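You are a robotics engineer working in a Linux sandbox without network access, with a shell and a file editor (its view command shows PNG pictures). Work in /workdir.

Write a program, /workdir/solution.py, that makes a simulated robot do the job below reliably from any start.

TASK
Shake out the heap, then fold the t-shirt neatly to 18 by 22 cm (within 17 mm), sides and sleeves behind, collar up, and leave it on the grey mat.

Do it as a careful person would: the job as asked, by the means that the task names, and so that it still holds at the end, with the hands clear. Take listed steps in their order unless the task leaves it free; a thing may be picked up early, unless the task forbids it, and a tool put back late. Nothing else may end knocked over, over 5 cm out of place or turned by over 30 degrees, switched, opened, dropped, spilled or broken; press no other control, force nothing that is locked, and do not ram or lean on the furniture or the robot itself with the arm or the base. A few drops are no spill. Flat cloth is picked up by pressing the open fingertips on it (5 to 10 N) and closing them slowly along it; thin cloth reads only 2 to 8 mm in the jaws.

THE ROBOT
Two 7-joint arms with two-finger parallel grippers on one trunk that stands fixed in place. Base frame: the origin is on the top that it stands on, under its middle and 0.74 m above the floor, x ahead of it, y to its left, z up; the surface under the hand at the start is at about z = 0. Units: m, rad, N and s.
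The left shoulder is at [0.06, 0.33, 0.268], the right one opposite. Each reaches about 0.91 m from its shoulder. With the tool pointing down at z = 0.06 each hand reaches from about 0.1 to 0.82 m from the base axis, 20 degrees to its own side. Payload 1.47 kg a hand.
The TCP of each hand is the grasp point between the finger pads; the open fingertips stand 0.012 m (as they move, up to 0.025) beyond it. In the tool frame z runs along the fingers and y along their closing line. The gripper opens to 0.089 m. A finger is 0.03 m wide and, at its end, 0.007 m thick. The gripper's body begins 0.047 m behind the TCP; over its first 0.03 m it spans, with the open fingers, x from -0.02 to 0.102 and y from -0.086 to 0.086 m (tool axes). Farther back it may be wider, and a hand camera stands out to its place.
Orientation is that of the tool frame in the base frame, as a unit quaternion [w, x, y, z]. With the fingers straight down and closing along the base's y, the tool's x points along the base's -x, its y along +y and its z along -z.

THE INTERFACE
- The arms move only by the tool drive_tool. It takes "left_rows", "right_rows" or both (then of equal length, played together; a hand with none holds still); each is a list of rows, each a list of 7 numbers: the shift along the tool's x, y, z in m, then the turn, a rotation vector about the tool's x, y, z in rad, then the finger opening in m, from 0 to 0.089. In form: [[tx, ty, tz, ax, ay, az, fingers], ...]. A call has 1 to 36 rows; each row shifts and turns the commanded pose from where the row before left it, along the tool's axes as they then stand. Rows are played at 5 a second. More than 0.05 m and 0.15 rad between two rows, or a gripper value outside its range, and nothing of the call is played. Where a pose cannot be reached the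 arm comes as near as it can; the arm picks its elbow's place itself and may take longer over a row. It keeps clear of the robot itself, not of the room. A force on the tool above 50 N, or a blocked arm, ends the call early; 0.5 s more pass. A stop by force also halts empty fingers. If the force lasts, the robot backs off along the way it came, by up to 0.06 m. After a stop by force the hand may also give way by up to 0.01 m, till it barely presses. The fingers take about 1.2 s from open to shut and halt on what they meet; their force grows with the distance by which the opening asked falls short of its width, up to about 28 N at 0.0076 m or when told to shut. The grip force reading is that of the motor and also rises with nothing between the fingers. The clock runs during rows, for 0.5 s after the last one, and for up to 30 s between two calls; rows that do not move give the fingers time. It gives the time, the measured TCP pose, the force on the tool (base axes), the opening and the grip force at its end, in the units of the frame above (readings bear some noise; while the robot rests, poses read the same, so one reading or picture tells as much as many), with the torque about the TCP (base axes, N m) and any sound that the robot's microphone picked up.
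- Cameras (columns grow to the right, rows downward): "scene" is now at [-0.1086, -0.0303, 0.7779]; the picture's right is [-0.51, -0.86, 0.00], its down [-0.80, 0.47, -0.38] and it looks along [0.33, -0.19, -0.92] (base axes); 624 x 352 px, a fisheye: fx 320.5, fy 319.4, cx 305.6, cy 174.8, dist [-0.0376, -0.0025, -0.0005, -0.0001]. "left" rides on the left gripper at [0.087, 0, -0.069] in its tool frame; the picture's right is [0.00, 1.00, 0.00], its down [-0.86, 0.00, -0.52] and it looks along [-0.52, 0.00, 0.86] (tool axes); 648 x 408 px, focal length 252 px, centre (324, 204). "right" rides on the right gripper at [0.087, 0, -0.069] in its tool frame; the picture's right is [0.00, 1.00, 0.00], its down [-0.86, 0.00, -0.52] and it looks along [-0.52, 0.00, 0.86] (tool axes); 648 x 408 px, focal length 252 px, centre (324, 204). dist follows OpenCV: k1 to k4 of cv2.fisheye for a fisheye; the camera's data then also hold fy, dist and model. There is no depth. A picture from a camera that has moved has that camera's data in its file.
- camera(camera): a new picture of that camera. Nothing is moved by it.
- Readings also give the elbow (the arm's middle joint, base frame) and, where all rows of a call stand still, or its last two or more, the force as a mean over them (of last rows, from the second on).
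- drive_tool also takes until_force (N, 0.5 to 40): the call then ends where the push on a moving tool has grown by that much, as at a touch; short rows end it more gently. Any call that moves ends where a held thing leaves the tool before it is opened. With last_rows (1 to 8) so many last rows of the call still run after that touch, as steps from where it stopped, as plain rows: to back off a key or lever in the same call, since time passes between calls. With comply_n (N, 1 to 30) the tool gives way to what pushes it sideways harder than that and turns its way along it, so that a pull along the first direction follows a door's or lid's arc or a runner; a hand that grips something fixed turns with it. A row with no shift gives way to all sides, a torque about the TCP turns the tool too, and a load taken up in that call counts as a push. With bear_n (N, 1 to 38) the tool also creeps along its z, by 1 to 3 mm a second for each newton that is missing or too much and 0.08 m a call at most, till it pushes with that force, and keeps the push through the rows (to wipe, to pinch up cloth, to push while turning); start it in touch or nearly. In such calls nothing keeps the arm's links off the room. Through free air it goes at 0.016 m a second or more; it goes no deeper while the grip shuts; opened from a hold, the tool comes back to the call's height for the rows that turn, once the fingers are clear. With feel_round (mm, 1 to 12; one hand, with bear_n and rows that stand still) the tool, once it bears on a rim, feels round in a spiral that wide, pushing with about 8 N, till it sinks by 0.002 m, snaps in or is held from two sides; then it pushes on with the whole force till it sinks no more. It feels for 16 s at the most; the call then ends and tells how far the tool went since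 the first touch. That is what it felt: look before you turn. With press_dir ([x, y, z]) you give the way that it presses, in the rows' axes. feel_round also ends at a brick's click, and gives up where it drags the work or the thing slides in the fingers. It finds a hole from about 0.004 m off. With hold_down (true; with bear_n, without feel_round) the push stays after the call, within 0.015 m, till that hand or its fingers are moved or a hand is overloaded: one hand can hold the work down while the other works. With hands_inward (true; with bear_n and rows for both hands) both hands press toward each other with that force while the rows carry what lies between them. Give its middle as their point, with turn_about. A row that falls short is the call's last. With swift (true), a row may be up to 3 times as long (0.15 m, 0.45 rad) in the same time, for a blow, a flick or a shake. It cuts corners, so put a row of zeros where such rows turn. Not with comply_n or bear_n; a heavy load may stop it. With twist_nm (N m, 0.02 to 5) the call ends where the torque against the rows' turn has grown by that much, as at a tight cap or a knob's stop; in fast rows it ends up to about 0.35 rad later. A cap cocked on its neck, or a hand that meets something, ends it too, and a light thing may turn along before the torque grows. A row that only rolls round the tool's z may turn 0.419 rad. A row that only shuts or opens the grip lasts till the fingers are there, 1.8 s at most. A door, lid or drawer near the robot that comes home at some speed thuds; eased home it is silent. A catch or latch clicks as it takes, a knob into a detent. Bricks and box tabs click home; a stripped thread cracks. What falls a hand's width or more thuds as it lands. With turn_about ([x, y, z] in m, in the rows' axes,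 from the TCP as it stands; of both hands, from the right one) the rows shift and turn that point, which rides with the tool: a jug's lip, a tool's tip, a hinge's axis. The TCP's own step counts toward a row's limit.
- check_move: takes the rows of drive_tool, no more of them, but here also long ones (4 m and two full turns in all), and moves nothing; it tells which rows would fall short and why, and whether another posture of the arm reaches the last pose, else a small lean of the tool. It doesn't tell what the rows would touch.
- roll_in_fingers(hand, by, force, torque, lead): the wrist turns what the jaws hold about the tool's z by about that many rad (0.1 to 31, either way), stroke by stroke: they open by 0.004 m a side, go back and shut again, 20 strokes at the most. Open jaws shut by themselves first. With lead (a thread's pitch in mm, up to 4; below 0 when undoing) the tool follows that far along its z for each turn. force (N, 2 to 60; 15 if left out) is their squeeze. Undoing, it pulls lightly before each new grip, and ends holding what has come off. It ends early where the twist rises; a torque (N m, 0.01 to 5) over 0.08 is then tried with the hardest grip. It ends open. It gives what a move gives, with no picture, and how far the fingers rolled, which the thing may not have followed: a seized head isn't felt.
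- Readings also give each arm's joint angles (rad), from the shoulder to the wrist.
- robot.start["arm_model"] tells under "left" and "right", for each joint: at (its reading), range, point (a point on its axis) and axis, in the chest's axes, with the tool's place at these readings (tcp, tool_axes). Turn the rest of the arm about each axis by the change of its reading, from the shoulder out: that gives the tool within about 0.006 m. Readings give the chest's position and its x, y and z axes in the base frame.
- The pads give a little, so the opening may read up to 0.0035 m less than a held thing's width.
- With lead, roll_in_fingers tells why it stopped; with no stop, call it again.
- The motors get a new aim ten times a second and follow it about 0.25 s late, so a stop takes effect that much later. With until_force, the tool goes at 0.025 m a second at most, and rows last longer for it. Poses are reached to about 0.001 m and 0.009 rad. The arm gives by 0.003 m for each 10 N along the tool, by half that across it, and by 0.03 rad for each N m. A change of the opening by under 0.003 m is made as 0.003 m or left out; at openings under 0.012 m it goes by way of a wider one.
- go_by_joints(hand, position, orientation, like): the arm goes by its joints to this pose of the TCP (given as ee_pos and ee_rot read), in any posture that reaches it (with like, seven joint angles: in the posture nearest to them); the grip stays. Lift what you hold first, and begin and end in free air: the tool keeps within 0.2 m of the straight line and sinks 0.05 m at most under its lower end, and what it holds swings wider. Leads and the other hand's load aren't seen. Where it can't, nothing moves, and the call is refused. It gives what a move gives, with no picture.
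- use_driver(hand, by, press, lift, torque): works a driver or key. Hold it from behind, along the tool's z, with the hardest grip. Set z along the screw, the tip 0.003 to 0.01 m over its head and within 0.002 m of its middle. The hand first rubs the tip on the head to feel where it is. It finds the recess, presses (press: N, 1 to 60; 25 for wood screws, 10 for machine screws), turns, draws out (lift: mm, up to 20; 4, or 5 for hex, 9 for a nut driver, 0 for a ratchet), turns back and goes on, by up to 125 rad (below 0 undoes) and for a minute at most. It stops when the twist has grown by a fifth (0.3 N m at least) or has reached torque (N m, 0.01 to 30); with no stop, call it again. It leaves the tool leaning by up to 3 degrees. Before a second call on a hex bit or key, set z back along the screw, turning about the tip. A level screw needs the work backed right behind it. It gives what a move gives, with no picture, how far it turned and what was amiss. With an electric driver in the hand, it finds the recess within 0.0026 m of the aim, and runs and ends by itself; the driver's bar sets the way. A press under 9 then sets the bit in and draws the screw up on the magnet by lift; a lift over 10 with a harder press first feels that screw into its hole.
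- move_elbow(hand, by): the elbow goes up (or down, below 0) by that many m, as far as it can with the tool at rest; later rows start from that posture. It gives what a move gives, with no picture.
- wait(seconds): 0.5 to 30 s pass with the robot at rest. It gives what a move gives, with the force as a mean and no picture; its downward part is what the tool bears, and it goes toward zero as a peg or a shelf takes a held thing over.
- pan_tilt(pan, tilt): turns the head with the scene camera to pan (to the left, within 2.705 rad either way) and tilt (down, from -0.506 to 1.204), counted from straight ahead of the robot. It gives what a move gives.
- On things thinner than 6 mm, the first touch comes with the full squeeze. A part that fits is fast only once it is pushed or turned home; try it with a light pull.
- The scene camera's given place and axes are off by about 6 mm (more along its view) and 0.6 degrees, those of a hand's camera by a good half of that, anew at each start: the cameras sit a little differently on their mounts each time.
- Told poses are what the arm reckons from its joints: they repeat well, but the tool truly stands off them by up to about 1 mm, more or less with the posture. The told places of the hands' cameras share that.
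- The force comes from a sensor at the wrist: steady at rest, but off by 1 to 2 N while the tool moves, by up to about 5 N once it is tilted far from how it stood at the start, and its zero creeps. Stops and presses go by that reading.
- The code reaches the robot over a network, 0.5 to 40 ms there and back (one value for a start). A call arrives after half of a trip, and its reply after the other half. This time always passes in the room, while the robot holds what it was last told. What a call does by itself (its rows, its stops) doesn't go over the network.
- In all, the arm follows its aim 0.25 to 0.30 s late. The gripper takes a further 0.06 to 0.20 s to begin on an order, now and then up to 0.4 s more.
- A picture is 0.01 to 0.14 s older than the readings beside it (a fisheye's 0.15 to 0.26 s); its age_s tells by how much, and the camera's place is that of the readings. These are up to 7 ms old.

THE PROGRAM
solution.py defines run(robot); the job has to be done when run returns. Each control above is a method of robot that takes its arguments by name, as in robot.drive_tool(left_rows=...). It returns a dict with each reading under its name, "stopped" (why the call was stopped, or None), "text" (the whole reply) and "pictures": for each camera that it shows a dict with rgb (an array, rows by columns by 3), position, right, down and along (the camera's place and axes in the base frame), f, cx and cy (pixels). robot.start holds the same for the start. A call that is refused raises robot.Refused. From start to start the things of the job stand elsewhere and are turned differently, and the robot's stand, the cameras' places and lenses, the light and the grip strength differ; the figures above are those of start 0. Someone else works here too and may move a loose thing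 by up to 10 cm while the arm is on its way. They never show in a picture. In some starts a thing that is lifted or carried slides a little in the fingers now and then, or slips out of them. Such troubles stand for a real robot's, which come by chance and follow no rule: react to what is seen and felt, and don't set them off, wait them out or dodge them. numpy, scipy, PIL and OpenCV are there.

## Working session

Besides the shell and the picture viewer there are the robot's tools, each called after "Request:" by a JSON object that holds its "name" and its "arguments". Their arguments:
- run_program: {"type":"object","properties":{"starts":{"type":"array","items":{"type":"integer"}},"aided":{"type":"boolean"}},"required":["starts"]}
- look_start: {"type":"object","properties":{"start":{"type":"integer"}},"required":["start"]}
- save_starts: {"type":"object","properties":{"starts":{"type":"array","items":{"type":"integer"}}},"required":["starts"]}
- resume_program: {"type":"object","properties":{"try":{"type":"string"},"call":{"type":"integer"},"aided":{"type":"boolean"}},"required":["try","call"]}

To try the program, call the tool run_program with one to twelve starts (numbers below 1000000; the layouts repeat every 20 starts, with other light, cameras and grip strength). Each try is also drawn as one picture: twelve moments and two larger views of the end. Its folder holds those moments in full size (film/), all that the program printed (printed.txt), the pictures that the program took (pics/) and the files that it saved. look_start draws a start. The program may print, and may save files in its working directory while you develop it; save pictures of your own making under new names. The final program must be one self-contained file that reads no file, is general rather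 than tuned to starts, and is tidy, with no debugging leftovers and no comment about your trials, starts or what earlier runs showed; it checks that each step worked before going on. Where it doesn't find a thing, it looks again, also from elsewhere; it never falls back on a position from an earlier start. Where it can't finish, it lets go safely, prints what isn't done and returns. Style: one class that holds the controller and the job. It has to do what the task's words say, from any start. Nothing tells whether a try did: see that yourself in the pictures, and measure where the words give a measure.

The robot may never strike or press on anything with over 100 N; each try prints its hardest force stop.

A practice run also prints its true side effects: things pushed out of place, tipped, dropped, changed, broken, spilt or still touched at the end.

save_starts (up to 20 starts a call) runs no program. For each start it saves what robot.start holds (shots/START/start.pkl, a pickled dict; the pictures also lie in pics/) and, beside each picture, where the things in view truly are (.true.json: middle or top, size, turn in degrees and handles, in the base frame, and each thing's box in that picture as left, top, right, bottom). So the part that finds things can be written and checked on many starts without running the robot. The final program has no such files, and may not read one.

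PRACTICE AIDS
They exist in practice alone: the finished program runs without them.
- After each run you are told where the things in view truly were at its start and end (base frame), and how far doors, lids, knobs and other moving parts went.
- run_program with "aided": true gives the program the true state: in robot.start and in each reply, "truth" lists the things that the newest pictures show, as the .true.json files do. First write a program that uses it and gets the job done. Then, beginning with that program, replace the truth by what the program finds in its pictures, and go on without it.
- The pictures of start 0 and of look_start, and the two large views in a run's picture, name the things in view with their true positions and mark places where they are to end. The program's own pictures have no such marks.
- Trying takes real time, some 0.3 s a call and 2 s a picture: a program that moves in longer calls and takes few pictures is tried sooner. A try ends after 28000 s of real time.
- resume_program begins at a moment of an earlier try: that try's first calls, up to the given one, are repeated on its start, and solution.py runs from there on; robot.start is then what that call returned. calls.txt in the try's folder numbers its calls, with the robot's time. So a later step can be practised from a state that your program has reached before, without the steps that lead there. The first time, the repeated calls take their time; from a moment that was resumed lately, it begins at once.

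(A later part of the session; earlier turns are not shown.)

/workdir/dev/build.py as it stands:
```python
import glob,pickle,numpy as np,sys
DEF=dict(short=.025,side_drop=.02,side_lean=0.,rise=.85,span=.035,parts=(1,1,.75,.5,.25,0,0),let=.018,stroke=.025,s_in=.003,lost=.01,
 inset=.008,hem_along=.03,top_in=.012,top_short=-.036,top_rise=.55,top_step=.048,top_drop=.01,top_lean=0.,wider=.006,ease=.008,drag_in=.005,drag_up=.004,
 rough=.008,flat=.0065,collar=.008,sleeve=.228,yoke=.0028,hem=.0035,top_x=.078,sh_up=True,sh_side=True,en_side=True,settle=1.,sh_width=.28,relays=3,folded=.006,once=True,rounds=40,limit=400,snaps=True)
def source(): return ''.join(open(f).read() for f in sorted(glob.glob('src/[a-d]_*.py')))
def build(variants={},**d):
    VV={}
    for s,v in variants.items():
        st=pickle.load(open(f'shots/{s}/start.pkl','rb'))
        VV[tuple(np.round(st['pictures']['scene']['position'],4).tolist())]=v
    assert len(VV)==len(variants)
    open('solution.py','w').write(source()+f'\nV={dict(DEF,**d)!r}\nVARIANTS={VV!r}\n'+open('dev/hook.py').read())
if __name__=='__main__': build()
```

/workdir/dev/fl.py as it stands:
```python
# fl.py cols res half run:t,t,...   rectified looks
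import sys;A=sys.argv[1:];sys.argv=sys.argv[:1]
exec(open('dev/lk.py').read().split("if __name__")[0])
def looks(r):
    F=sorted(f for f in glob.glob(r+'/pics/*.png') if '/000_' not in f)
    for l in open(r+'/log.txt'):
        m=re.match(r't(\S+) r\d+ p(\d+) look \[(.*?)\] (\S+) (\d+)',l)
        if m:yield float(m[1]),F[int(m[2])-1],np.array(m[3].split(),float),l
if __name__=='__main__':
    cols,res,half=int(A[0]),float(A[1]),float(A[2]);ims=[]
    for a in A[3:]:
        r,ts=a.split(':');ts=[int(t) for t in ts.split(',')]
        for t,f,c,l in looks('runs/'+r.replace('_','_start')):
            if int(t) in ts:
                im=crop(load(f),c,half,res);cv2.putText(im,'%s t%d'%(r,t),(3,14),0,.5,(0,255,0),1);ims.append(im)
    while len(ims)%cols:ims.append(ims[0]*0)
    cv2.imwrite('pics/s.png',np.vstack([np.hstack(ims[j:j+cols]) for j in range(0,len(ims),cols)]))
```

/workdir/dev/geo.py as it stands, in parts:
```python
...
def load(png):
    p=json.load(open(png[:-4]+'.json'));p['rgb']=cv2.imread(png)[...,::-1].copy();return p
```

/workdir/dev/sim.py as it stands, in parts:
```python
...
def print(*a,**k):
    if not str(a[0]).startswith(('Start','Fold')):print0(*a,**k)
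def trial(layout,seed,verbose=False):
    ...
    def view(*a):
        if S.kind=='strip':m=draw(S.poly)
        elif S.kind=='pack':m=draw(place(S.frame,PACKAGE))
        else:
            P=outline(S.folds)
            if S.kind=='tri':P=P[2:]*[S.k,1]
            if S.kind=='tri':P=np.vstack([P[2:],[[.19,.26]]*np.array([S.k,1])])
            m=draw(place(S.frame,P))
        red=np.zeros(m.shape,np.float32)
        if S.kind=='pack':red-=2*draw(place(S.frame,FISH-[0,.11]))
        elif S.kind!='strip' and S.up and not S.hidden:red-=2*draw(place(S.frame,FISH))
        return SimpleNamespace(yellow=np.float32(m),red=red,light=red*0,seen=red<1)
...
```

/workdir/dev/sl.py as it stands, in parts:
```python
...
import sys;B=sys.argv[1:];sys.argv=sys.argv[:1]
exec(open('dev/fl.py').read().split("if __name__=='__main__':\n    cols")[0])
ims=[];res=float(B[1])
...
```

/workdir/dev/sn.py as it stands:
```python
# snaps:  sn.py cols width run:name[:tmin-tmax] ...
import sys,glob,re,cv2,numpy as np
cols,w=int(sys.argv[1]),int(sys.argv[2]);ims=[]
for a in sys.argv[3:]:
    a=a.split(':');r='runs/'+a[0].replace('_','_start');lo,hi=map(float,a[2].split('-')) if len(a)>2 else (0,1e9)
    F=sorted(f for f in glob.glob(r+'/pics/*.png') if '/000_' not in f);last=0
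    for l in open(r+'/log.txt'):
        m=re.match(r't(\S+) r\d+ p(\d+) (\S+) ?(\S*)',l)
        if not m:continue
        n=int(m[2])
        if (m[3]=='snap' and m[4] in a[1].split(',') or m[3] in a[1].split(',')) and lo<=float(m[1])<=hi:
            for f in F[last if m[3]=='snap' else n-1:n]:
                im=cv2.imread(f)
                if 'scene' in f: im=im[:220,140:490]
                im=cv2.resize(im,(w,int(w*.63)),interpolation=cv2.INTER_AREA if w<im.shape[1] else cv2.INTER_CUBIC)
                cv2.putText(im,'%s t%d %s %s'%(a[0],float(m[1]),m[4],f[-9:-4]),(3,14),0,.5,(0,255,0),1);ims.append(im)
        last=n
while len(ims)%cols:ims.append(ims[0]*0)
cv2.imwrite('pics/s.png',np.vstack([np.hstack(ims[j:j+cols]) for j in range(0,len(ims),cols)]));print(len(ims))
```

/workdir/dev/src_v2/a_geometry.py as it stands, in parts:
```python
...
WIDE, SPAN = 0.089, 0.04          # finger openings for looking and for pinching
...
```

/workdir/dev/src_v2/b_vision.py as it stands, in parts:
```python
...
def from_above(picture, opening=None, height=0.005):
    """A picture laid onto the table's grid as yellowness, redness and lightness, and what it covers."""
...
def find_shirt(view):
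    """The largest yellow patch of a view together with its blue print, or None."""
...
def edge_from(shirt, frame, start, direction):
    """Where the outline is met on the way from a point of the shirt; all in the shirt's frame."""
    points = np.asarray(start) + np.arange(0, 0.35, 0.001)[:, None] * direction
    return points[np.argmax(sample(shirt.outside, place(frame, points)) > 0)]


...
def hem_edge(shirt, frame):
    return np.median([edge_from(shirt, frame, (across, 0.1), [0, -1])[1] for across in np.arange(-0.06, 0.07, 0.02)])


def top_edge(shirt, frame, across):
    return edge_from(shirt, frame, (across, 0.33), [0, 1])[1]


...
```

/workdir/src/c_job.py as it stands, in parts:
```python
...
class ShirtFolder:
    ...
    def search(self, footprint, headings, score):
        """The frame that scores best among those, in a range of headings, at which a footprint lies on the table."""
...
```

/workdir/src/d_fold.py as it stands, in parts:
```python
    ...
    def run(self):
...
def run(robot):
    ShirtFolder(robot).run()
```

View /workdir/pics/s.png

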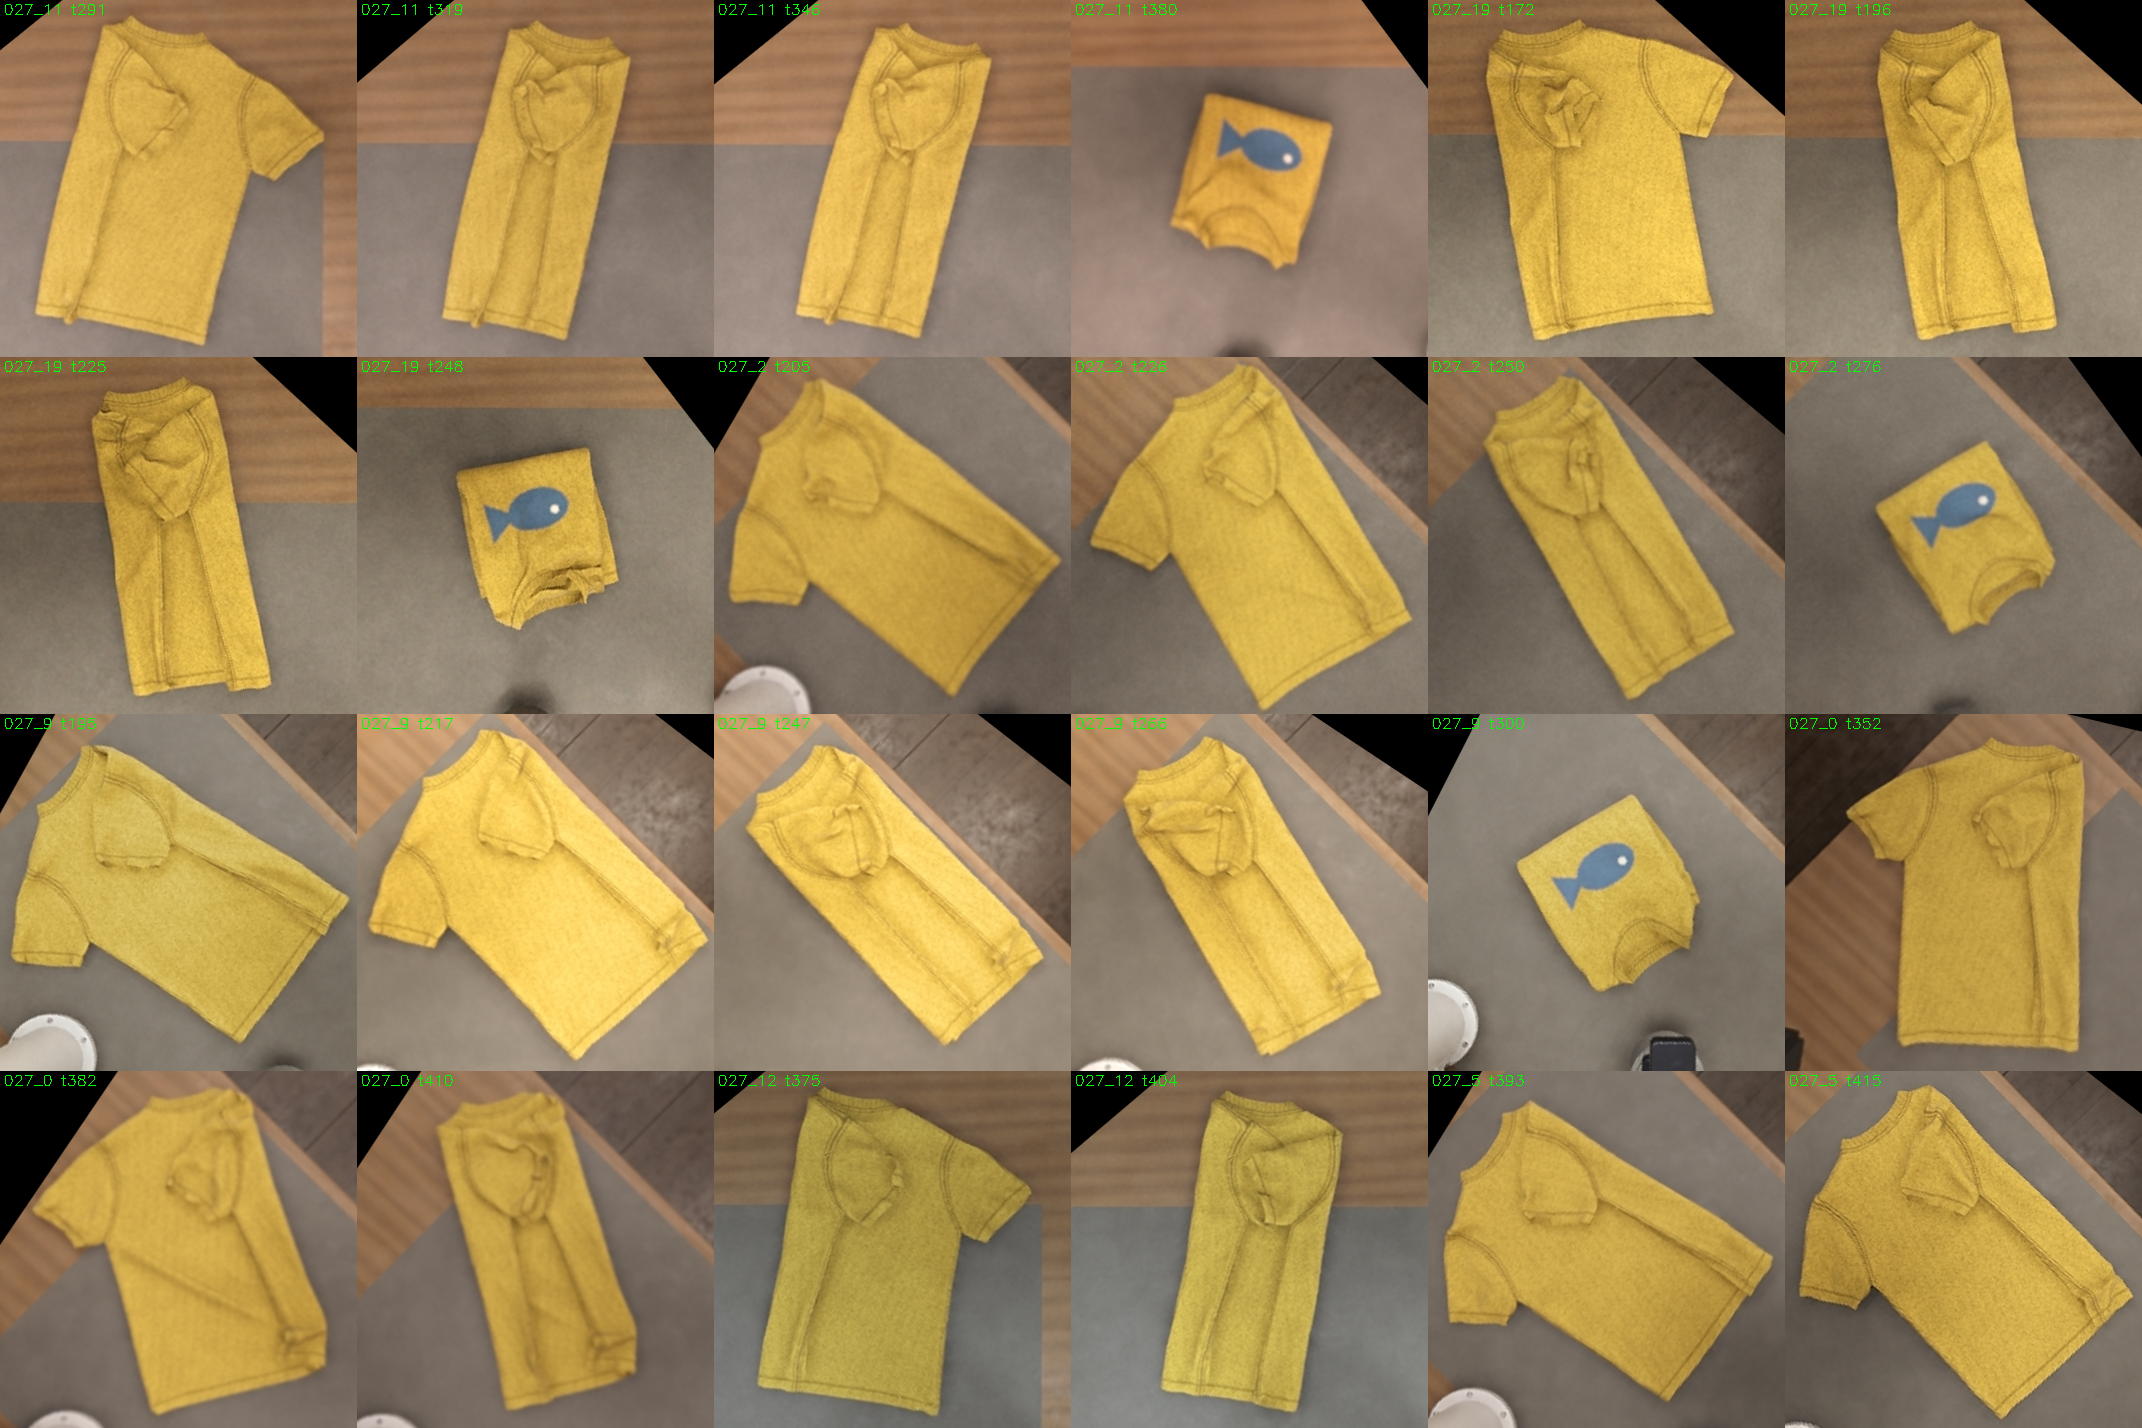

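```bash
cd /workdir && cat > dev/wd.py <<'E'
# wd.py run... : edges of each partly folded shirt along its length
import sys;B=sys.argv[1:];sys.argv=sys.argv[:1]
exec(open('dev/fl.py').read().split("if __name__=='__main__':\n    cols")[0])
for r in sum([sorted(glob.glob('runs/'+b.replace('_','_start'))) for b in B],[]):
    L=open(r+'/log.txt').read().split('\n')
    for t,f,c,l in looks(r):
        i=L.index(l.rstrip('\n'))
        if len(L)<i+2 or ' refit ' not in L[i+1]:continue
        n=L[i+1].count('np.float');fr=np.array(re.search(r'\[(.*?)\]',L[i+1])[1].split(),float)
        s=find_shirt(from_above(load(f),WIDE,.005+.004*n));h=hem_edge(s,fr)
        last=[x.split()[3]+x.split()[4][:2] for x in L[:i] if len(x.split())>4 and x.split()[3] in('side','drags','half')][-1]
        E=np.array([[edge_from(s,fr,(0,h+a),[sd,0])[0] for a in(.02,.1,.2,.3,.35,.38)] for sd in(1,-1)])*1e3
        print('%-14s t%3d %-8s'%(r[5:],t,last),'R',E[0].round().astype(int),'L',(-E[1]).round().astype(int),'W',(E[0]-E[1]).round().astype(int) if n==2 else '','len %.0f'%(1e3*(top_edge(s,fr,0)-h)),'' if s.whole else 'cut')
E
python3 dev/wd.py '027_*' 016_19 016_2 016_7
```

```text
027_start0     t352 side1    R [92 92 89 90 92 89] L [159 160 157 224 203 149] W  len 418 
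027_start0     t382 drags[(  R [ 94 103  93  88  88  90] L [161 161 158 226 213 159] W  len 418 
027_start0     t410 side-1   R [90 99 93 90 89 90] L [100  94  91  91  92  89] W [190 193 184 181 181 179] len 418 
027_start11    t291 side-1   R [156 154 157 231 214 160] L [84 90 91 90 90 89] W  len 413 
027_start11    t319 side1    R [89 90 88 89 89 88] L [85 91 91 88 87 86] W [174 181 179 177 176 174] len 408 
027_start11    t346 half[[   R [91 90 88 91 90 89] L [84 89 92 87 84 78] W [175 179 180 178 174 167] len 404 
027_start12    t375 side-1   R [164 157 154 229 206 138] L [91 90 88 89 91 87] W  len 418 
027_start12    t404 side1    R [94 94 95 97 97 94] L [97 96 92 94 96 92] W [191 190 187 191 193 186] len 417 
027_start19    t172 side-1   R [160 160 160 244 200 149] L [92 93 91 91 93 88] W  len 416 
027_start19    t196 side1    R [100  96  89  90  88  89] L [92 93 88 90 90 84] W [192 189 177 180 178 173] len 414 
027_start19    t225 half[[   R [95 92 90 91 88 87] L [95 93 89 90 89 88] W [190 185 179 181 177 175] len 414 
027_start2     t205 side1    R [87 90 92 89 88 85] L [158 155 155 225 210 162] W  len 422 
027_start2     t226 drags[(  R [86 89 89 89 91 86] L [158 157 156 228 206 160] W  len 423 
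027_start2     t250 side-1   R [87 90 90 86 87 82] L [89 92 90 90 89 85] W [176 182 180 176 176 167] len 420 
027_start5     t393 side1    R [90 94 90 89 91 89] L [160 158 155 216 199 160] W  len 410 
027_start5     t415 drags[(  R [96 99 96 90 92 92] L [160 161 161 233 211 176] W  len 420 
027_start9     t195 side1    R [91 93 90 90 90 85] L [163 158 156 219 222 164] W  len 414 
027_start9     t217 drags[(  R [92 97 93 89 90 86] L [160 159 161 232 221 169] W  len 420 
027_start9     t247 side-1   R [94 99 95 92 93 88] L [92 95 95 96 95 93] W [186 194 190 188 188 181] len 419 
027_start9     t266 drags[(  R [95 99 95 91 93 87] L [94 94 95 94 96 90] W [189 193 190 185 189 177] len 417 
016_start19    t339 side-1   R [157 152 149 221 205 150] L [88 89 88 91 90 90] W  len 417 cut
016_start19    t362 side1    R [88 90 90 90 89 87] L [89 87 85 87 88 89] W [177 177 175 177 177 176] len 415 
016_start19    t384 half[[   R [87 90 92 90 89 88] L [90 88 87 88 89 89] W [177 178 179 178 178 177] len 414 
016_start2     t204 side1    R [87 90 88 89 91 89] L [151 149 148 219 205 156] W  len 422 
016_start2     t224 drags[(  R [85 90 91 88 91 93] L [152 151 149 221 205 156] W  len 420 
016_start2     t250 side-1   R [85 89 90 86 87 87] L [89 89 86 85 88 91] W [174 178 176 171 175 178] len 421 
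016_start7     t260 side1    R [91 91 88 86 92 98] L [147 147 147 223 213 173] W  len 422 
016_start7     t288 side-1   R [90 89 90 90 94 96] L [68 82 89 91 91 91] W [158 171 179 181 185 187] len 419 
```

```bash
cd /workdir && for s in 19 11 2 9 0 12; do grep -A9 " half " runs/027_start$s/log.txt | grep -E "half|hover|held|setback" | sed 's/array//g' | cut -c1-200; done; python3 dev/sn.py 6 380 027_19:hover,pinched,carried:196-250 027_11:hover,pinched,carried:319-380
```

```text
t196.9 r1327 p31 half [[ 0.078  0.399] [-0.078  0.394]] 0.0080
t202.8 r1340 p32 hover right [-0.006 -0.006] 0.0270 0.0680
t202.8 r1341 p33 hover left [-0.006 -0.012] 0.0215 0.1160
t213.4 r1471 p33 held [('r', 0.0, ([ 0.602, -0.037,  0.028]), [-1.0, -0.2, 5.9]), ('l', 0.0076, ([0.572, 0.107, 0.029]), [-1.0, -0.1, 5.3])]
t213.4 r1471 p33 setback the right hand holds no cloth
t225.7 r1519 p34 half [[ 0.078  0.396] [-0.078  0.389]] 0.0090
t230.7 r1526 p35 hover right [-0.006 -0.01 ] 0.0075 0.0710
t230.7 r1527 p36 hover left [-0.008 -0.008] 0.0076 0.1017
t236.6 r1587 p36 held [('r', 0.0028, ([ 0.611, -0.041,  0.029]), [1.0, 0.2, 5.3]), ('l', 0.0052, ([0.574, 0.111, 0.029]), [-0.1, 0.2, 6.0])]
t239.8 r1643 p38 held [('r', 0.0024, ([ 0.242, -0.107,  0.037]), [0.7, -0.5, 4.0]), ('l', 0.0052, ([0.221, 0.049, 0.038]), [0.1, 1.0, 5.3])]
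t319.5 r2347 p43 half [[ 0.078  0.402] [-0.078  0.4  ]] 0.0100
t324.5 r2356 p44 hover right [ 0.002 -0.006] 0.0129 0.0700
t324.5 r2357 p45 hover left [ 0.002 -0.006] 0.0139 0.0494
t334.1 r2554 p45 held [('r', 0.0023, ([ 0.581, -0.166,  0.028]), [-0.6, -0.4, 5.8]), ('l', 0.0076, ([ 0.615, -0.014,  0.029]), [0.5, 0.1, 5.4])]
t335.8 r2588 p47 setback stopped in row 4 (left hand): the held thing left the tool; the commanded pose is now the measured one
t346.7 r2626 p48 half [[ 0.079  0.4  ] [-0.077  0.383]] 0.0100
t351.9 r2635 p49 hover right [ 0.    -0.006] 0.0140 0.0615
t351.9 r2636 p50 hover left [ 0.    -0.004] 0.0130 0.0413
t366.3 r2912 p50 held [('r', 0.0032, ([ 0.58 , -0.176,  0.028]), [-1.0, 0.2, 6.7]), ('l', 0.0076, ([ 0.604, -0.02 ,  0.028]), [-0.7, 0.3, 5.3])]
t369.7 r3034 p52 held [('r', 0.0027, ([ 0.214, -0.078,  0.036]), [0.2, -0.4, 3.1]), ('l', 0.0032, ([0.271, 0.069, 0.038]), [0.5, 0.0, 5.8])]
t250.5 r1860 p40 half [[ 0.078  0.393] [-0.078  0.395]] 0.0020
t255.7 r1868 p41 hover right [-0.006  0.006] 0.0162 0.0831
t255.7 r1869 p42 hover left [-0.004  0.002] 0.0151 0.0389
t265.0 r1987 p42 held [('r', 0.008, ([0.588, 0.076, 0.03 ]), [-0.8, -0.2, 5.4]), ('l', 0.0076, ([0.513, 0.207, 0.03 ]), [0.3, -0.5, 5.1])]
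t269.0 r2041 p44 held [('r', 0.0032, ([ 0.26 , -0.115,  0.039]), [-0.9, 0.5, 1.9]), ('l', 0.0032, ([0.181, 0.014, 0.04 ]), [0.3, 0.4, 2.5])]
t266.1 r1893 p47 half [[ 0.078  0.385] [-0.078  0.402]] 0.0010
t271.3 r1901 p48 hover right [-0.004 -0.002] 0.0086 0.0216
t271.3 r1902 p49 hover left [-0.006  0.004] 0.0140 0.0517
t280.9 r2030 p49 held [('r', 0.0073, ([0.546, 0.155, 0.031]), [-0.9, 0.3, 5.3]), ('l', 0.0076, ([0.481, 0.302, 0.028]), [-1.4, -1.3, 6.1])]
t286.9 r2143 p51 held [('r', 0.0026, ([ 0.229, -0.027,  0.04 ]), [-1.2, -0.2, 4.9]), ('l', 0.0036, ([0.134, 0.107, 0.038]), [0.2, -0.6, 2.3])]
t410.7 r3459 p54 half [[ 0.079  0.391] [-0.077  0.398]] 0.0010
t415.2 r3467 p55 hover right [ 0.012 -0.008] 0.0183 0.1453
t415.2 r3467 p56 hover left [ 0.016 -0.006] 0.0173 0.1070
t422.7 r3522 p56 held [('r', 0.0032, ([0.557, 0.09 , 0.029]), [-1.2, -0.8, 6.0]), ('l', 0.0036, ([0.526, 0.241, 0.029]), [-0.4, -0.4, 6.3])]
t426.9 r3573 p58 held [('r', 0.0036, ([ 0.194, -0.015,  0.039]), [-0.3, 0.0, 2.7]), ('l', 0.0032, ([0.15 , 0.135, 0.039]), [0.2, 0.5, 3.2])]
t404.2 r3275 p53 half [[ 0.078  0.389] [-0.078  0.403]] 0.0020
t410.0 r3282 p54 hover right [-0.012  0.002] 0.0139 0.0791
t410.0 r3282 p55 hover left [-0.006 -0.004] 0.0152 0.0639
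t419.7 r3371 p55 held [('r', 0.0072, ([ 0.563, -0.155,  0.03 ]), [-0.5, 0.1, 5.8]), ('l', 0.0024, ([ 0.608, -0.01 ,  0.029]), [-1.5, 0.3, 5.9])]
t423.6 r3410 p57 held [('r', 0.0036, ([ 0.195, -0.094,  0.038]), [0.6, 0.2, 5.2]), ('l', 0.0024, ([0.212, 0.054, 0.035]), [-0.3, 0.3, 4.8])]
18
```

View /workdir/pics/s.png

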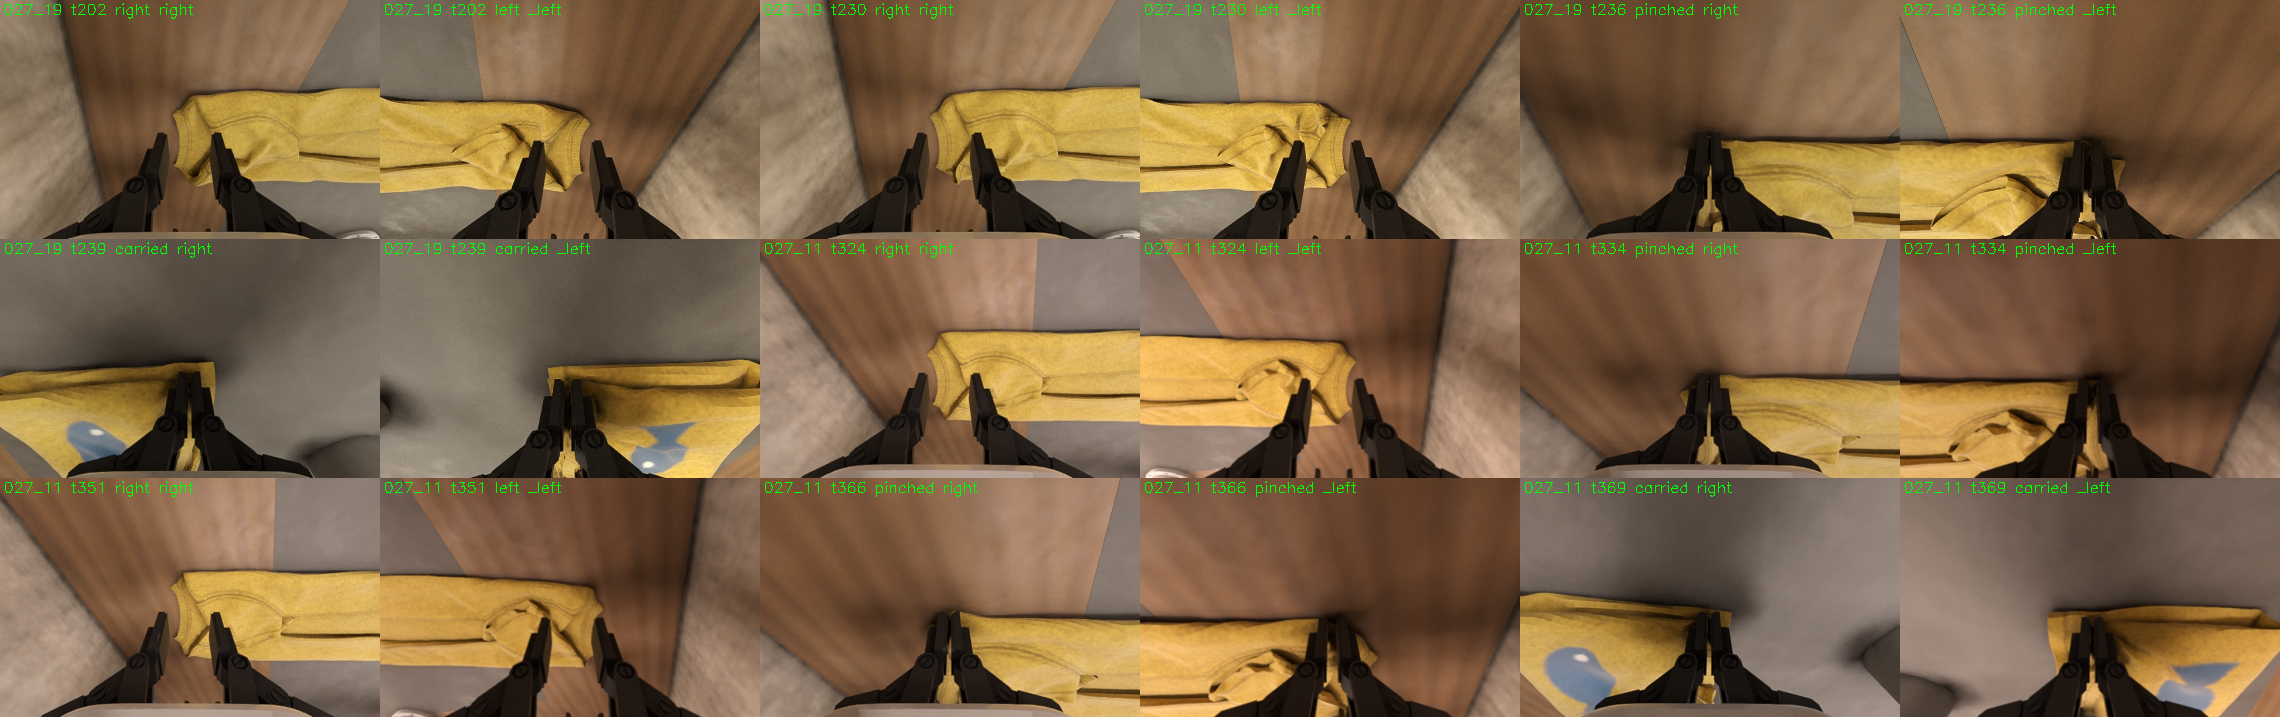

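```bash
cd /workdir && grep -l move_elbow dev/*.py dev/src_v1/* runs/*/calls.txt; cat dev/kin.py | head -60; cat dev/armdata.py | head -30; grep -n "" runs/027_start14/calls.txt | sed -n 140,152p | cut -c1-150
```

```text
dev/e6.py
dev/src_v1/c_job.py
runs/011_start3/calls.txt
runs/012_start1/calls.txt
runs/012_start11/calls.txt
runs/012_start19/calls.txt
runs/012_start21/calls.txt
runs/012_start27/calls.txt
runs/012_start3/calls.txt
runs/012_start39/calls.txt
runs/012_start6/calls.txt
runs/012_start7/calls.txt
runs/013_start1/calls.txt
runs/013_start11/calls.txt
runs/013_start12/calls.txt
runs/013_start19/calls.txt
runs/013_start21/calls.txt
runs/013_start27/calls.txt
runs/013_start3/calls.txt
runs/013_start31/calls.txt
runs/013_start39/calls.txt
runs/013_start6/calls.txt
runs/013_start7/calls.txt
runs/013_start8/calls.txt
runs/014_start11/calls.txt
import numpy as np
from scipy.spatial.transform import Rotation as Rot
class Arm:
    def __init__(s,m,chest):
        s.at=np.array(m['at']);s.rng=np.array(m['range']);s.pt=np.array(m['point'])+chest;s.ax=np.array(m['axis'])
        s.ax/=np.linalg.norm(s.ax,axis=1)[:,None];s.tcp=np.array(m['tcp'])+chest;s.R=np.array(m['tool_axes']).T
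    def fk(s,q):
        R=np.eye(3);t=np.zeros(3);P=[];A=[]
        Rs=Rot.from_rotvec(s.ax*(q-s.at)[:,None]).as_matrix()
        for i in range(7):
            P.append(R@s.pt[i]+t);A.append(R@s.ax[i])
            t=t+R@(s.pt[i]-Rs[i]@s.pt[i]);R=R@Rs[i]
        return R@s.tcp+t,R@s.R,np.array(P),np.array(A)
    def ik(s,p,R,q0,pref=None,it=60):
        q=np.array(q0,float)
        for k in range(it):
            a,Ra,P,A=s.fk(q)
            e=np.r_[p-a,.3*Rot.from_matrix(R@Ra.T).as_rotvec()]
            if np.linalg.norm(e)<1e-3 and (pref is None or k>it//2):break
            J=np.vstack([np.cross(A,a-P).T,.3*A.T]);Ji=J.T@np.linalg.inv(J@J.T+1e-3*np.eye(6))
            d=Ji@e
            if pref is not None and k<it//2:
                g=np.zeros(7);g[2]=-.5*q[2];d+=(np.eye(7)-np.linalg.pinv(J)@J)@g
            d*=min(1,.4/(np.abs(d).max()+1e-9));q=np.clip(q+d,s.rng[:,0]+.03,s.rng[:,1]-.03)
        return q,np.linalg.norm(e)
ARM={'left': {'at': [0.52709, 0.17977, 0.19792, 1.69611, -0.0377, 1.26938, -2.40925], 'range': [[-3.05433, 3.05433], [-2.02458, 2.05949], [-3.05433, 3.05433], [-0.05236, 3.15905], [-3.05433, 3.05433], [-1.65806, 3.10669], [-3.05433, 3.05433]], 'point': [[0.06, 0.33, 0.0], [0.06, 0.33, 0.0], [0.1053, 0.3037, 0.2883], [0.1439, 0.2693, 0.2791], [0.4059, 0.0372, 0.2514], [0.4059, 0.0372, 0.2514], [0.4625, -0.0136, 0.1544]], 'axis': [[0.0, 0.0, -1.0], [0.503, 0.8643, 0.0], [-0.1545, 0.0899, -0.9839], [0.6604, 0.7501, -0.0351], [-0.7098, 0.6388, 0.2969], [0.6692, 0.7431, 0.0009], [-0.0006, -0.0007, 1.0]], 'slides': [False, False, False, False, False, False, False], 'tcp': [0.4626, -0.0135, 0.0046], 'tool_axes': [[-1.0, 0.0008, -0.0006], [0.0008, 1.0, 0.0007], [0.0006, 0.0007, -1.0]]}, 'right': {'at': [-1.25908, -0.41364, 0.77196, 2.21133, 0.29932, 1.24896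, 2.5117], 'range': [[-3.05433, 3.05433], [-2.02458, 2.05949], [-3.05433, 3.05433], [-0.05236, 3.15905], [-3.05433, 3.05433], [-1.65806, 3.10669], [-3.05433, 3.05433]], 'point': [[0.06, -0.33, 0.0], [0.06, -0.33, 0.0], [0.0239, -0.2179, 0.2683], [0.0693, -0.2395, 0.2834], [0.3645, -0.4257, 0.2453], [0.3645, -0.4257, 0.2453], [0.426, -0.4705, 0.1483]], 'axis': [[0.0, 0.0, 1.0], [0.9518, 0.3067, 0.0], [-0.1233, 0.3826, 0.9157], [0.4861, 0.8277, -0.2804], [0.7673, -0.5578, -0.3163], [0.5878, 0.809, -0.0006], [-0.0003, -0.0005, -1.0]], 'slides': [False, False, False, False, False, False, False], 'tcp': [0.4259, -0.4705, -0.0015], 'tool_axes': [[-1.0, -0.0015, 0.0003], [-0.0015, 1.0, -0.0005], [-0.0003, -0.0005, -1.0]]}}
140:140 286.7 s drive_tool
141:141 290.8 s drive_tool
142:142 293.4 s drive_tool
143:143 294.7 s drive_tool
144:144 296.2 s go_by_joints
145:145 299.1 s drive_tool
146:146 299.9 s drive_tool
147:147 301.3 s drive_tool
148:148 302.8 s wait
149:149 302.8 s camera
150:150 305.2 s drive_tool
151:151 306.8 s go_by_joints
152:152 309.9 s drive_tool
```

View /workdir/runs/027_start3/film.png

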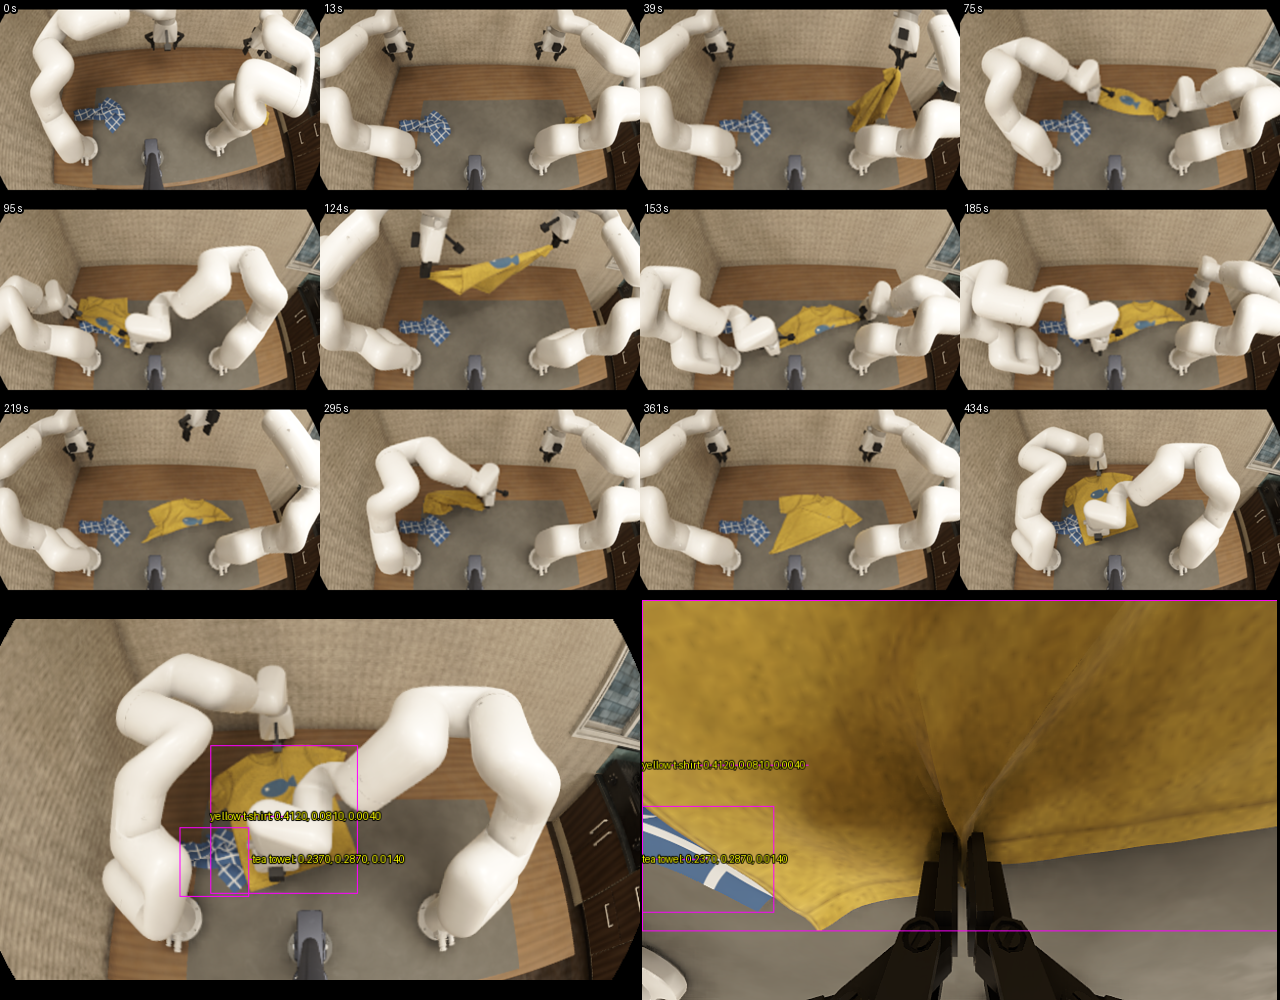

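```bash
cd /workdir && cat dev/e6.py; cut -c1-260 runs/011_start3/log.txt | head -40; grep -n -B3 -A8 move_elbow dev/src_v1/c_job.py; grep -E " (plan|look|tip|ends|shoulders) " runs/027_start3/log.txt | sed 's/array//g; s/TRUTH.*//' | cut -c1-200
```

```text
import sys;sys.path.insert(0,'dev')
from build import source,DEF
open('solution.py','w').write(source()+f'\nV={DEF!r}\n'+'''
import pickle
np.set_printoptions(precision=3, suppress=True, linewidth=250)
def run(robot):
    f=ShirtFolder(robot);f.note=lambda *a:None;L=[]
    call=f.call
    def c2(control,**k):
        if control=='move_elbow' and not f.allow: return
        r=call(control,**k);L.append((control,k,{a:b for a,b in r.items() if a!='pictures'}));return r
    f.call=c2;f.allow=False
    for h in HANDS[::-1]: f.straighten(h)
    def show(tag,h='left'):
        p=f.position(h);e=np.array(f.reading[h+'_elbow']);a=heading(p[:2]-SHOULDER[h])
        print(tag,'t%.1f'%f.reading['time'],p,'out %.3f aside %.3f z %.3f'%((e[:2]-SHOULDER[h])@unit(a),(e[:2]-SHOULDER[h])@unit(a+np.pi/2),e[2]),np.array(f.reading[h+'_joint angles']))
    def go(*P):
        for p in P:
            f.move({'left':[np.r_[p,0,0]]});show('go')
    def plain():
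        p=f.pose['left'];q=list(f.reading['left_joint angles']);a=heading(p[:2]-SHOULDER['left'])
        like=[-a,q[1],0,q[3],0,q[5],q[6]]
        f.call('go_by_joints',hand='left',position=p[:3].tolist(),like=[float(x) for x in like],orientation=np.roll(orientation('left',p).as_quat(),1).tolist());show('plain')
    def up():
        f.allow=True;f.call('move_elbow',hand='left',by=.1);f.allow=False;show('up')
    try:
        show('rest')
        go((.35,.15,.2,-.6),(.136,.099,.12,-1.15));up();plain()
        go((.136,.099,.06,-1.15),(.2,.15,.3,-1.15),(.298,.223,.43,-1.12));up();up();plain()
        go((.46,.31,.36,-1.12),(.38,.27,.3,-1.12),(.3,.23,.21,-1.12),(.24,.2,.13,-1.12),(.19,.18,.07,-1.12),(.15,.16,.06,-1.12));up();plain()
        go((.15,.16,.12,-1.12),(.45,.35,.3,0),(.3,-.1,.12,1.2),(.25,.06,.12,1.5),(.45,.35,.3,0))
        f.move({'left':[np.r_[p,-1.12,0,0] for p in((.46,.31,.36),(.38,.27,.3),(.3,.23,.21),(.24,.2,.13),(.19,.18,.07),(.15,.16,.06))]});show('whole')
    except Setback as s: print('setback',s);show('stop')
    pickle.dump((L,robot.start['arm_model']),open('L.pkl','wb'))
''')
t0.0 r0 p0 V None
t16.8 r24 p4 map namespace(frame=array([0.18 , 0.   , 0.009]), low=array([-0.318, -0.306]), high=array([0.544, 0.238])) namespace(frame=array([0.18 , 0.   , 0.009]), low=array([-0.556, -0.326]), high=array([0.78 , 0.526])) namespace(frame=array([0.18 , 0.   , 
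t23.6 r32 p4 elbow right -0.0854 [-0.0509, -0.2531, 0.5331] [ 0.279 -0.628  0.48  -0.938  0.266 -0.363]
t23.6 r33 p5 look [ 0.184 -0.618] 0.0300 0 True TRUTH {'centre': [0.197, -0.62, 0.032], 'corners': [[0.174, -0.723, 0.002], [0.285, -0.537, 0.004], [0.234, -0.513, 0.004], [0.085, -0.682, 0.009]], 'top_z': 0.112, 'own_corners': [[0.181, -0.542, 0.001], [0.198,
t23.6 r33 p5 whole [ 0.514 -0.766  2.849] 0.0126 False
t23.6 r33 p5 yoke [ 0.514 -0.767  2.848] 0.0076
t23.6 r34 p5 tip {'right': array([ 0.096, -0.684,  0.028, -2.944, -0.   ,  0.   ])} [ 0.327 -0.276 -1.147] 0.0398
t28.3 r40 p6 hover right [0.004 0.002] 0.0160 0.0564
t42.0 r169 p6 held [0.0039]
t45.2 r195 p6 LIMIT
t45.2 r195 p6 end
104-                    raise Setback(f"the {hand} hand fell short")
105-                aside = (self.reading[hand + "_elbow"][:2] - SHOULDER[hand]) @ unit(heading(self.pose[hand][:2] - SHOULDER[hand]) + np.pi / 2)
106-                if abs(aside) > 0.07 and self.pose[hand][2] > 0.06:
107:                    self.call("move_elbow", hand=hand, by=0.1)
108-                    self.note('elbow', hand, aside, self.reading[hand + "_elbow"], self.pose[hand])
109-
110-    def move(self, paths, step=0.045, **options):
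111-        """Moves the hands together through the poses of their paths, in rows that aren't too long."""
112-        dense = {hand: [] for hand in paths}
113-        last = {hand: (self.position(hand), self.rotation(hand)) for hand in paths}
114-        starts = {hand: np.r_[self.position(hand), self.pose[hand][3:]] for hand in paths}
115-        for goals in zip(*paths.values()):
t18.2 r36 p5 look [ 0.187 -0.619] 0.0301 0 True 
t18.2 r37 p5 plan tip [ 0.335 -0.284  1.242] 0.0263 0.0063 0.0364
t18.2 r37 p5 tip {'right': ([ 0.098, -0.686,  0.028, -2.942,  0.   ,  0.   ])} [ 0.335 -0.284  1.242] 0.0263
t60.5 r416 p9 look [ 0.39  -0.095] 0.0452 999 False 
t60.5 r417 p9 plan ends [ 0.205 -0.133  0.372] 0.0269 0.0150 0.0344
t60.5 r417 p9 ends {'left': ([ 0.394,  0.1  ,  0.028, -1.777,  0.   ,  0.   ]), 'right': ([ 0.313, -0.291,  0.028,  1.365,  0.   ,  0.   ])} [ 0.205 -0.133  0.372] 0.0269
t83.1 r671 p11 plan ends [ 0.216  0.26  -0.391] 0.0235 0.0156 0.0309
t103.2 r836 p13 look [0.268 0.261] 0.0740 857 True 
t103.2 r836 p13 plan ends [ 0.209 -0.134  0.334] 0.0266 0.0143 0.0343
t103.2 r836 p13 ends {'left': ([ 0.408,  0.447,  0.028, -2.245,  0.   ,  0.   ]), 'right': ([0.115, 0.081, 0.028, 0.897, 0.   , 0.   ])} [ 0.209 -0.134  0.334] 0.0266
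t141.5 r1158 p17 look [ 0.251 -0.138] 0.0627 284 True 
t141.5 r1159 p17 plan ends [ 0.21  -0.145  0.357] 0.0257 0.0124 0.0340
t141.5 r1159 p17 ends {'left': ([ 0.123,  0.104,  0.028, -1.246,  0.   ,  0.   ]), 'right': ([ 0.285, -0.378,  0.028, -1.246,  0.   ,  0.   ])} [ 0.21  -0.145  0.357] 0.0257
t179.9 r1455 p21 look [ 0.26 -0.15] 0.0688 655 True 
t179.9 r1456 p21 plan ends [ 0.224 -0.189  0.244] 0.0241 0.0148 0.0316
t179.9 r1456 p21 ends {'left': ([ 0.116,  0.089,  0.028, -1.228,  0.   ,  0.   ]), 'right': ([ 0.286, -0.387,  0.028, -1.228,  0.   ,  0.   ])} [ 0.224 -0.189  0.244] 0.0241
t219.2 r1787 p25 look [ 0.291 -0.188] 0.0719 836 True 
t219.2 r1788 p25 plan tip [ 0.294 -0.186  1.029] 0.0317 0.0193 0.0379
t219.2 r1788 p25 tip {'right': ([0.157, 0.058, 0.028, 2.202, 0.   , 0.   ])} [ 0.294 -0.186  1.029] 0.0317
t254.0 r2020 p29 look [ 0.358 -0.046] 0.0371 0 False 
t254.0 r2021 p29 plan tip [ 0.4    0.285 -1.66 ] 0.0329 0.0189 0.0392
t254.0 r2021 p29 tip {'left': ([ 0.364,  0.129,  0.028, -1.271,  0.   ,  0.   ])} [ 0.4    0.285 -1.66 ] 0.0329
t279.5 r2238 p31 look [0.396 0.111] 0.0433 0 True 
t279.5 r2239 p31 plan tip [ 0.516  0.263 -2.082] 0.0386 0.0400 0.0386
t279.5 r2239 p31 tip {'left': ([ 0.375, -0.064,  0.028, -1.473,  0.   ,  0.   ])} [ 0.516  0.263 -2.082] 0.0386
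t312.8 r2636 p33 look [0.375 0.098] 0.0517 0 True 
t312.8 r2637 p33 plan ends [ 0.207 -0.132  0.36 ] 0.0268 0.0149 0.0344
t312.8 r2637 p33 ends {'left': ([0.523, 0.283, 0.028, 0.832, 0.   , 0.   ]), 'right': ([ 0.227, -0.042,  0.028,  0.832,  0.   ,  0.   ])} [ 0.207 -0.132  0.36 ] 0.0268
t370.1 r3183 p38 look [ 0.279 -0.125] 0.1022 0 True 
t370.1 r3185 p38 plan shoulders [0.543 0.072 3.676] -0.0134 0.0089 -0.0041
t370.1 r3188 p38 plan shoulders [0.559 0.119 3.522] -0.0123 0.0099 -0.0033
t370.1 r3190 p38 plan shoulders [ 0.479 -0.211  2.273] -0.0126 0.0096 -0.0035
t370.1 r3193 p38 plan shoulders [0.571 0.1   3.478] -0.0175 0.0052 -0.0070
t370.1 r3193 p38 shoulders {'left': ([ 0.445, -0.034,  0.028, -1.832,  0.   , -0.   ]), 'right': ([ 0.37 , -0.304,  0.028, -1.832,  0.   , -0.   ])} [0.559 0.119 3.522] -0.0123
t415.9 r3406 p44 look [0.376 0.084] 0.1240 1266 False 
t415.9 r3406 p44 plan ends [ 0.211 -0.133  0.339] 0.0266 0.0142 0.0343
t415.9 r3406 p44 ends {'left': ([ 0.592,  0.113,  0.028, -3.049,  0.   ,  0.   ]), 'right': ([0.189, 0.076, 0.028, 0.093, 0.   , 0.   ])} [ 0.211 -0.133  0.339] 0.0266
```

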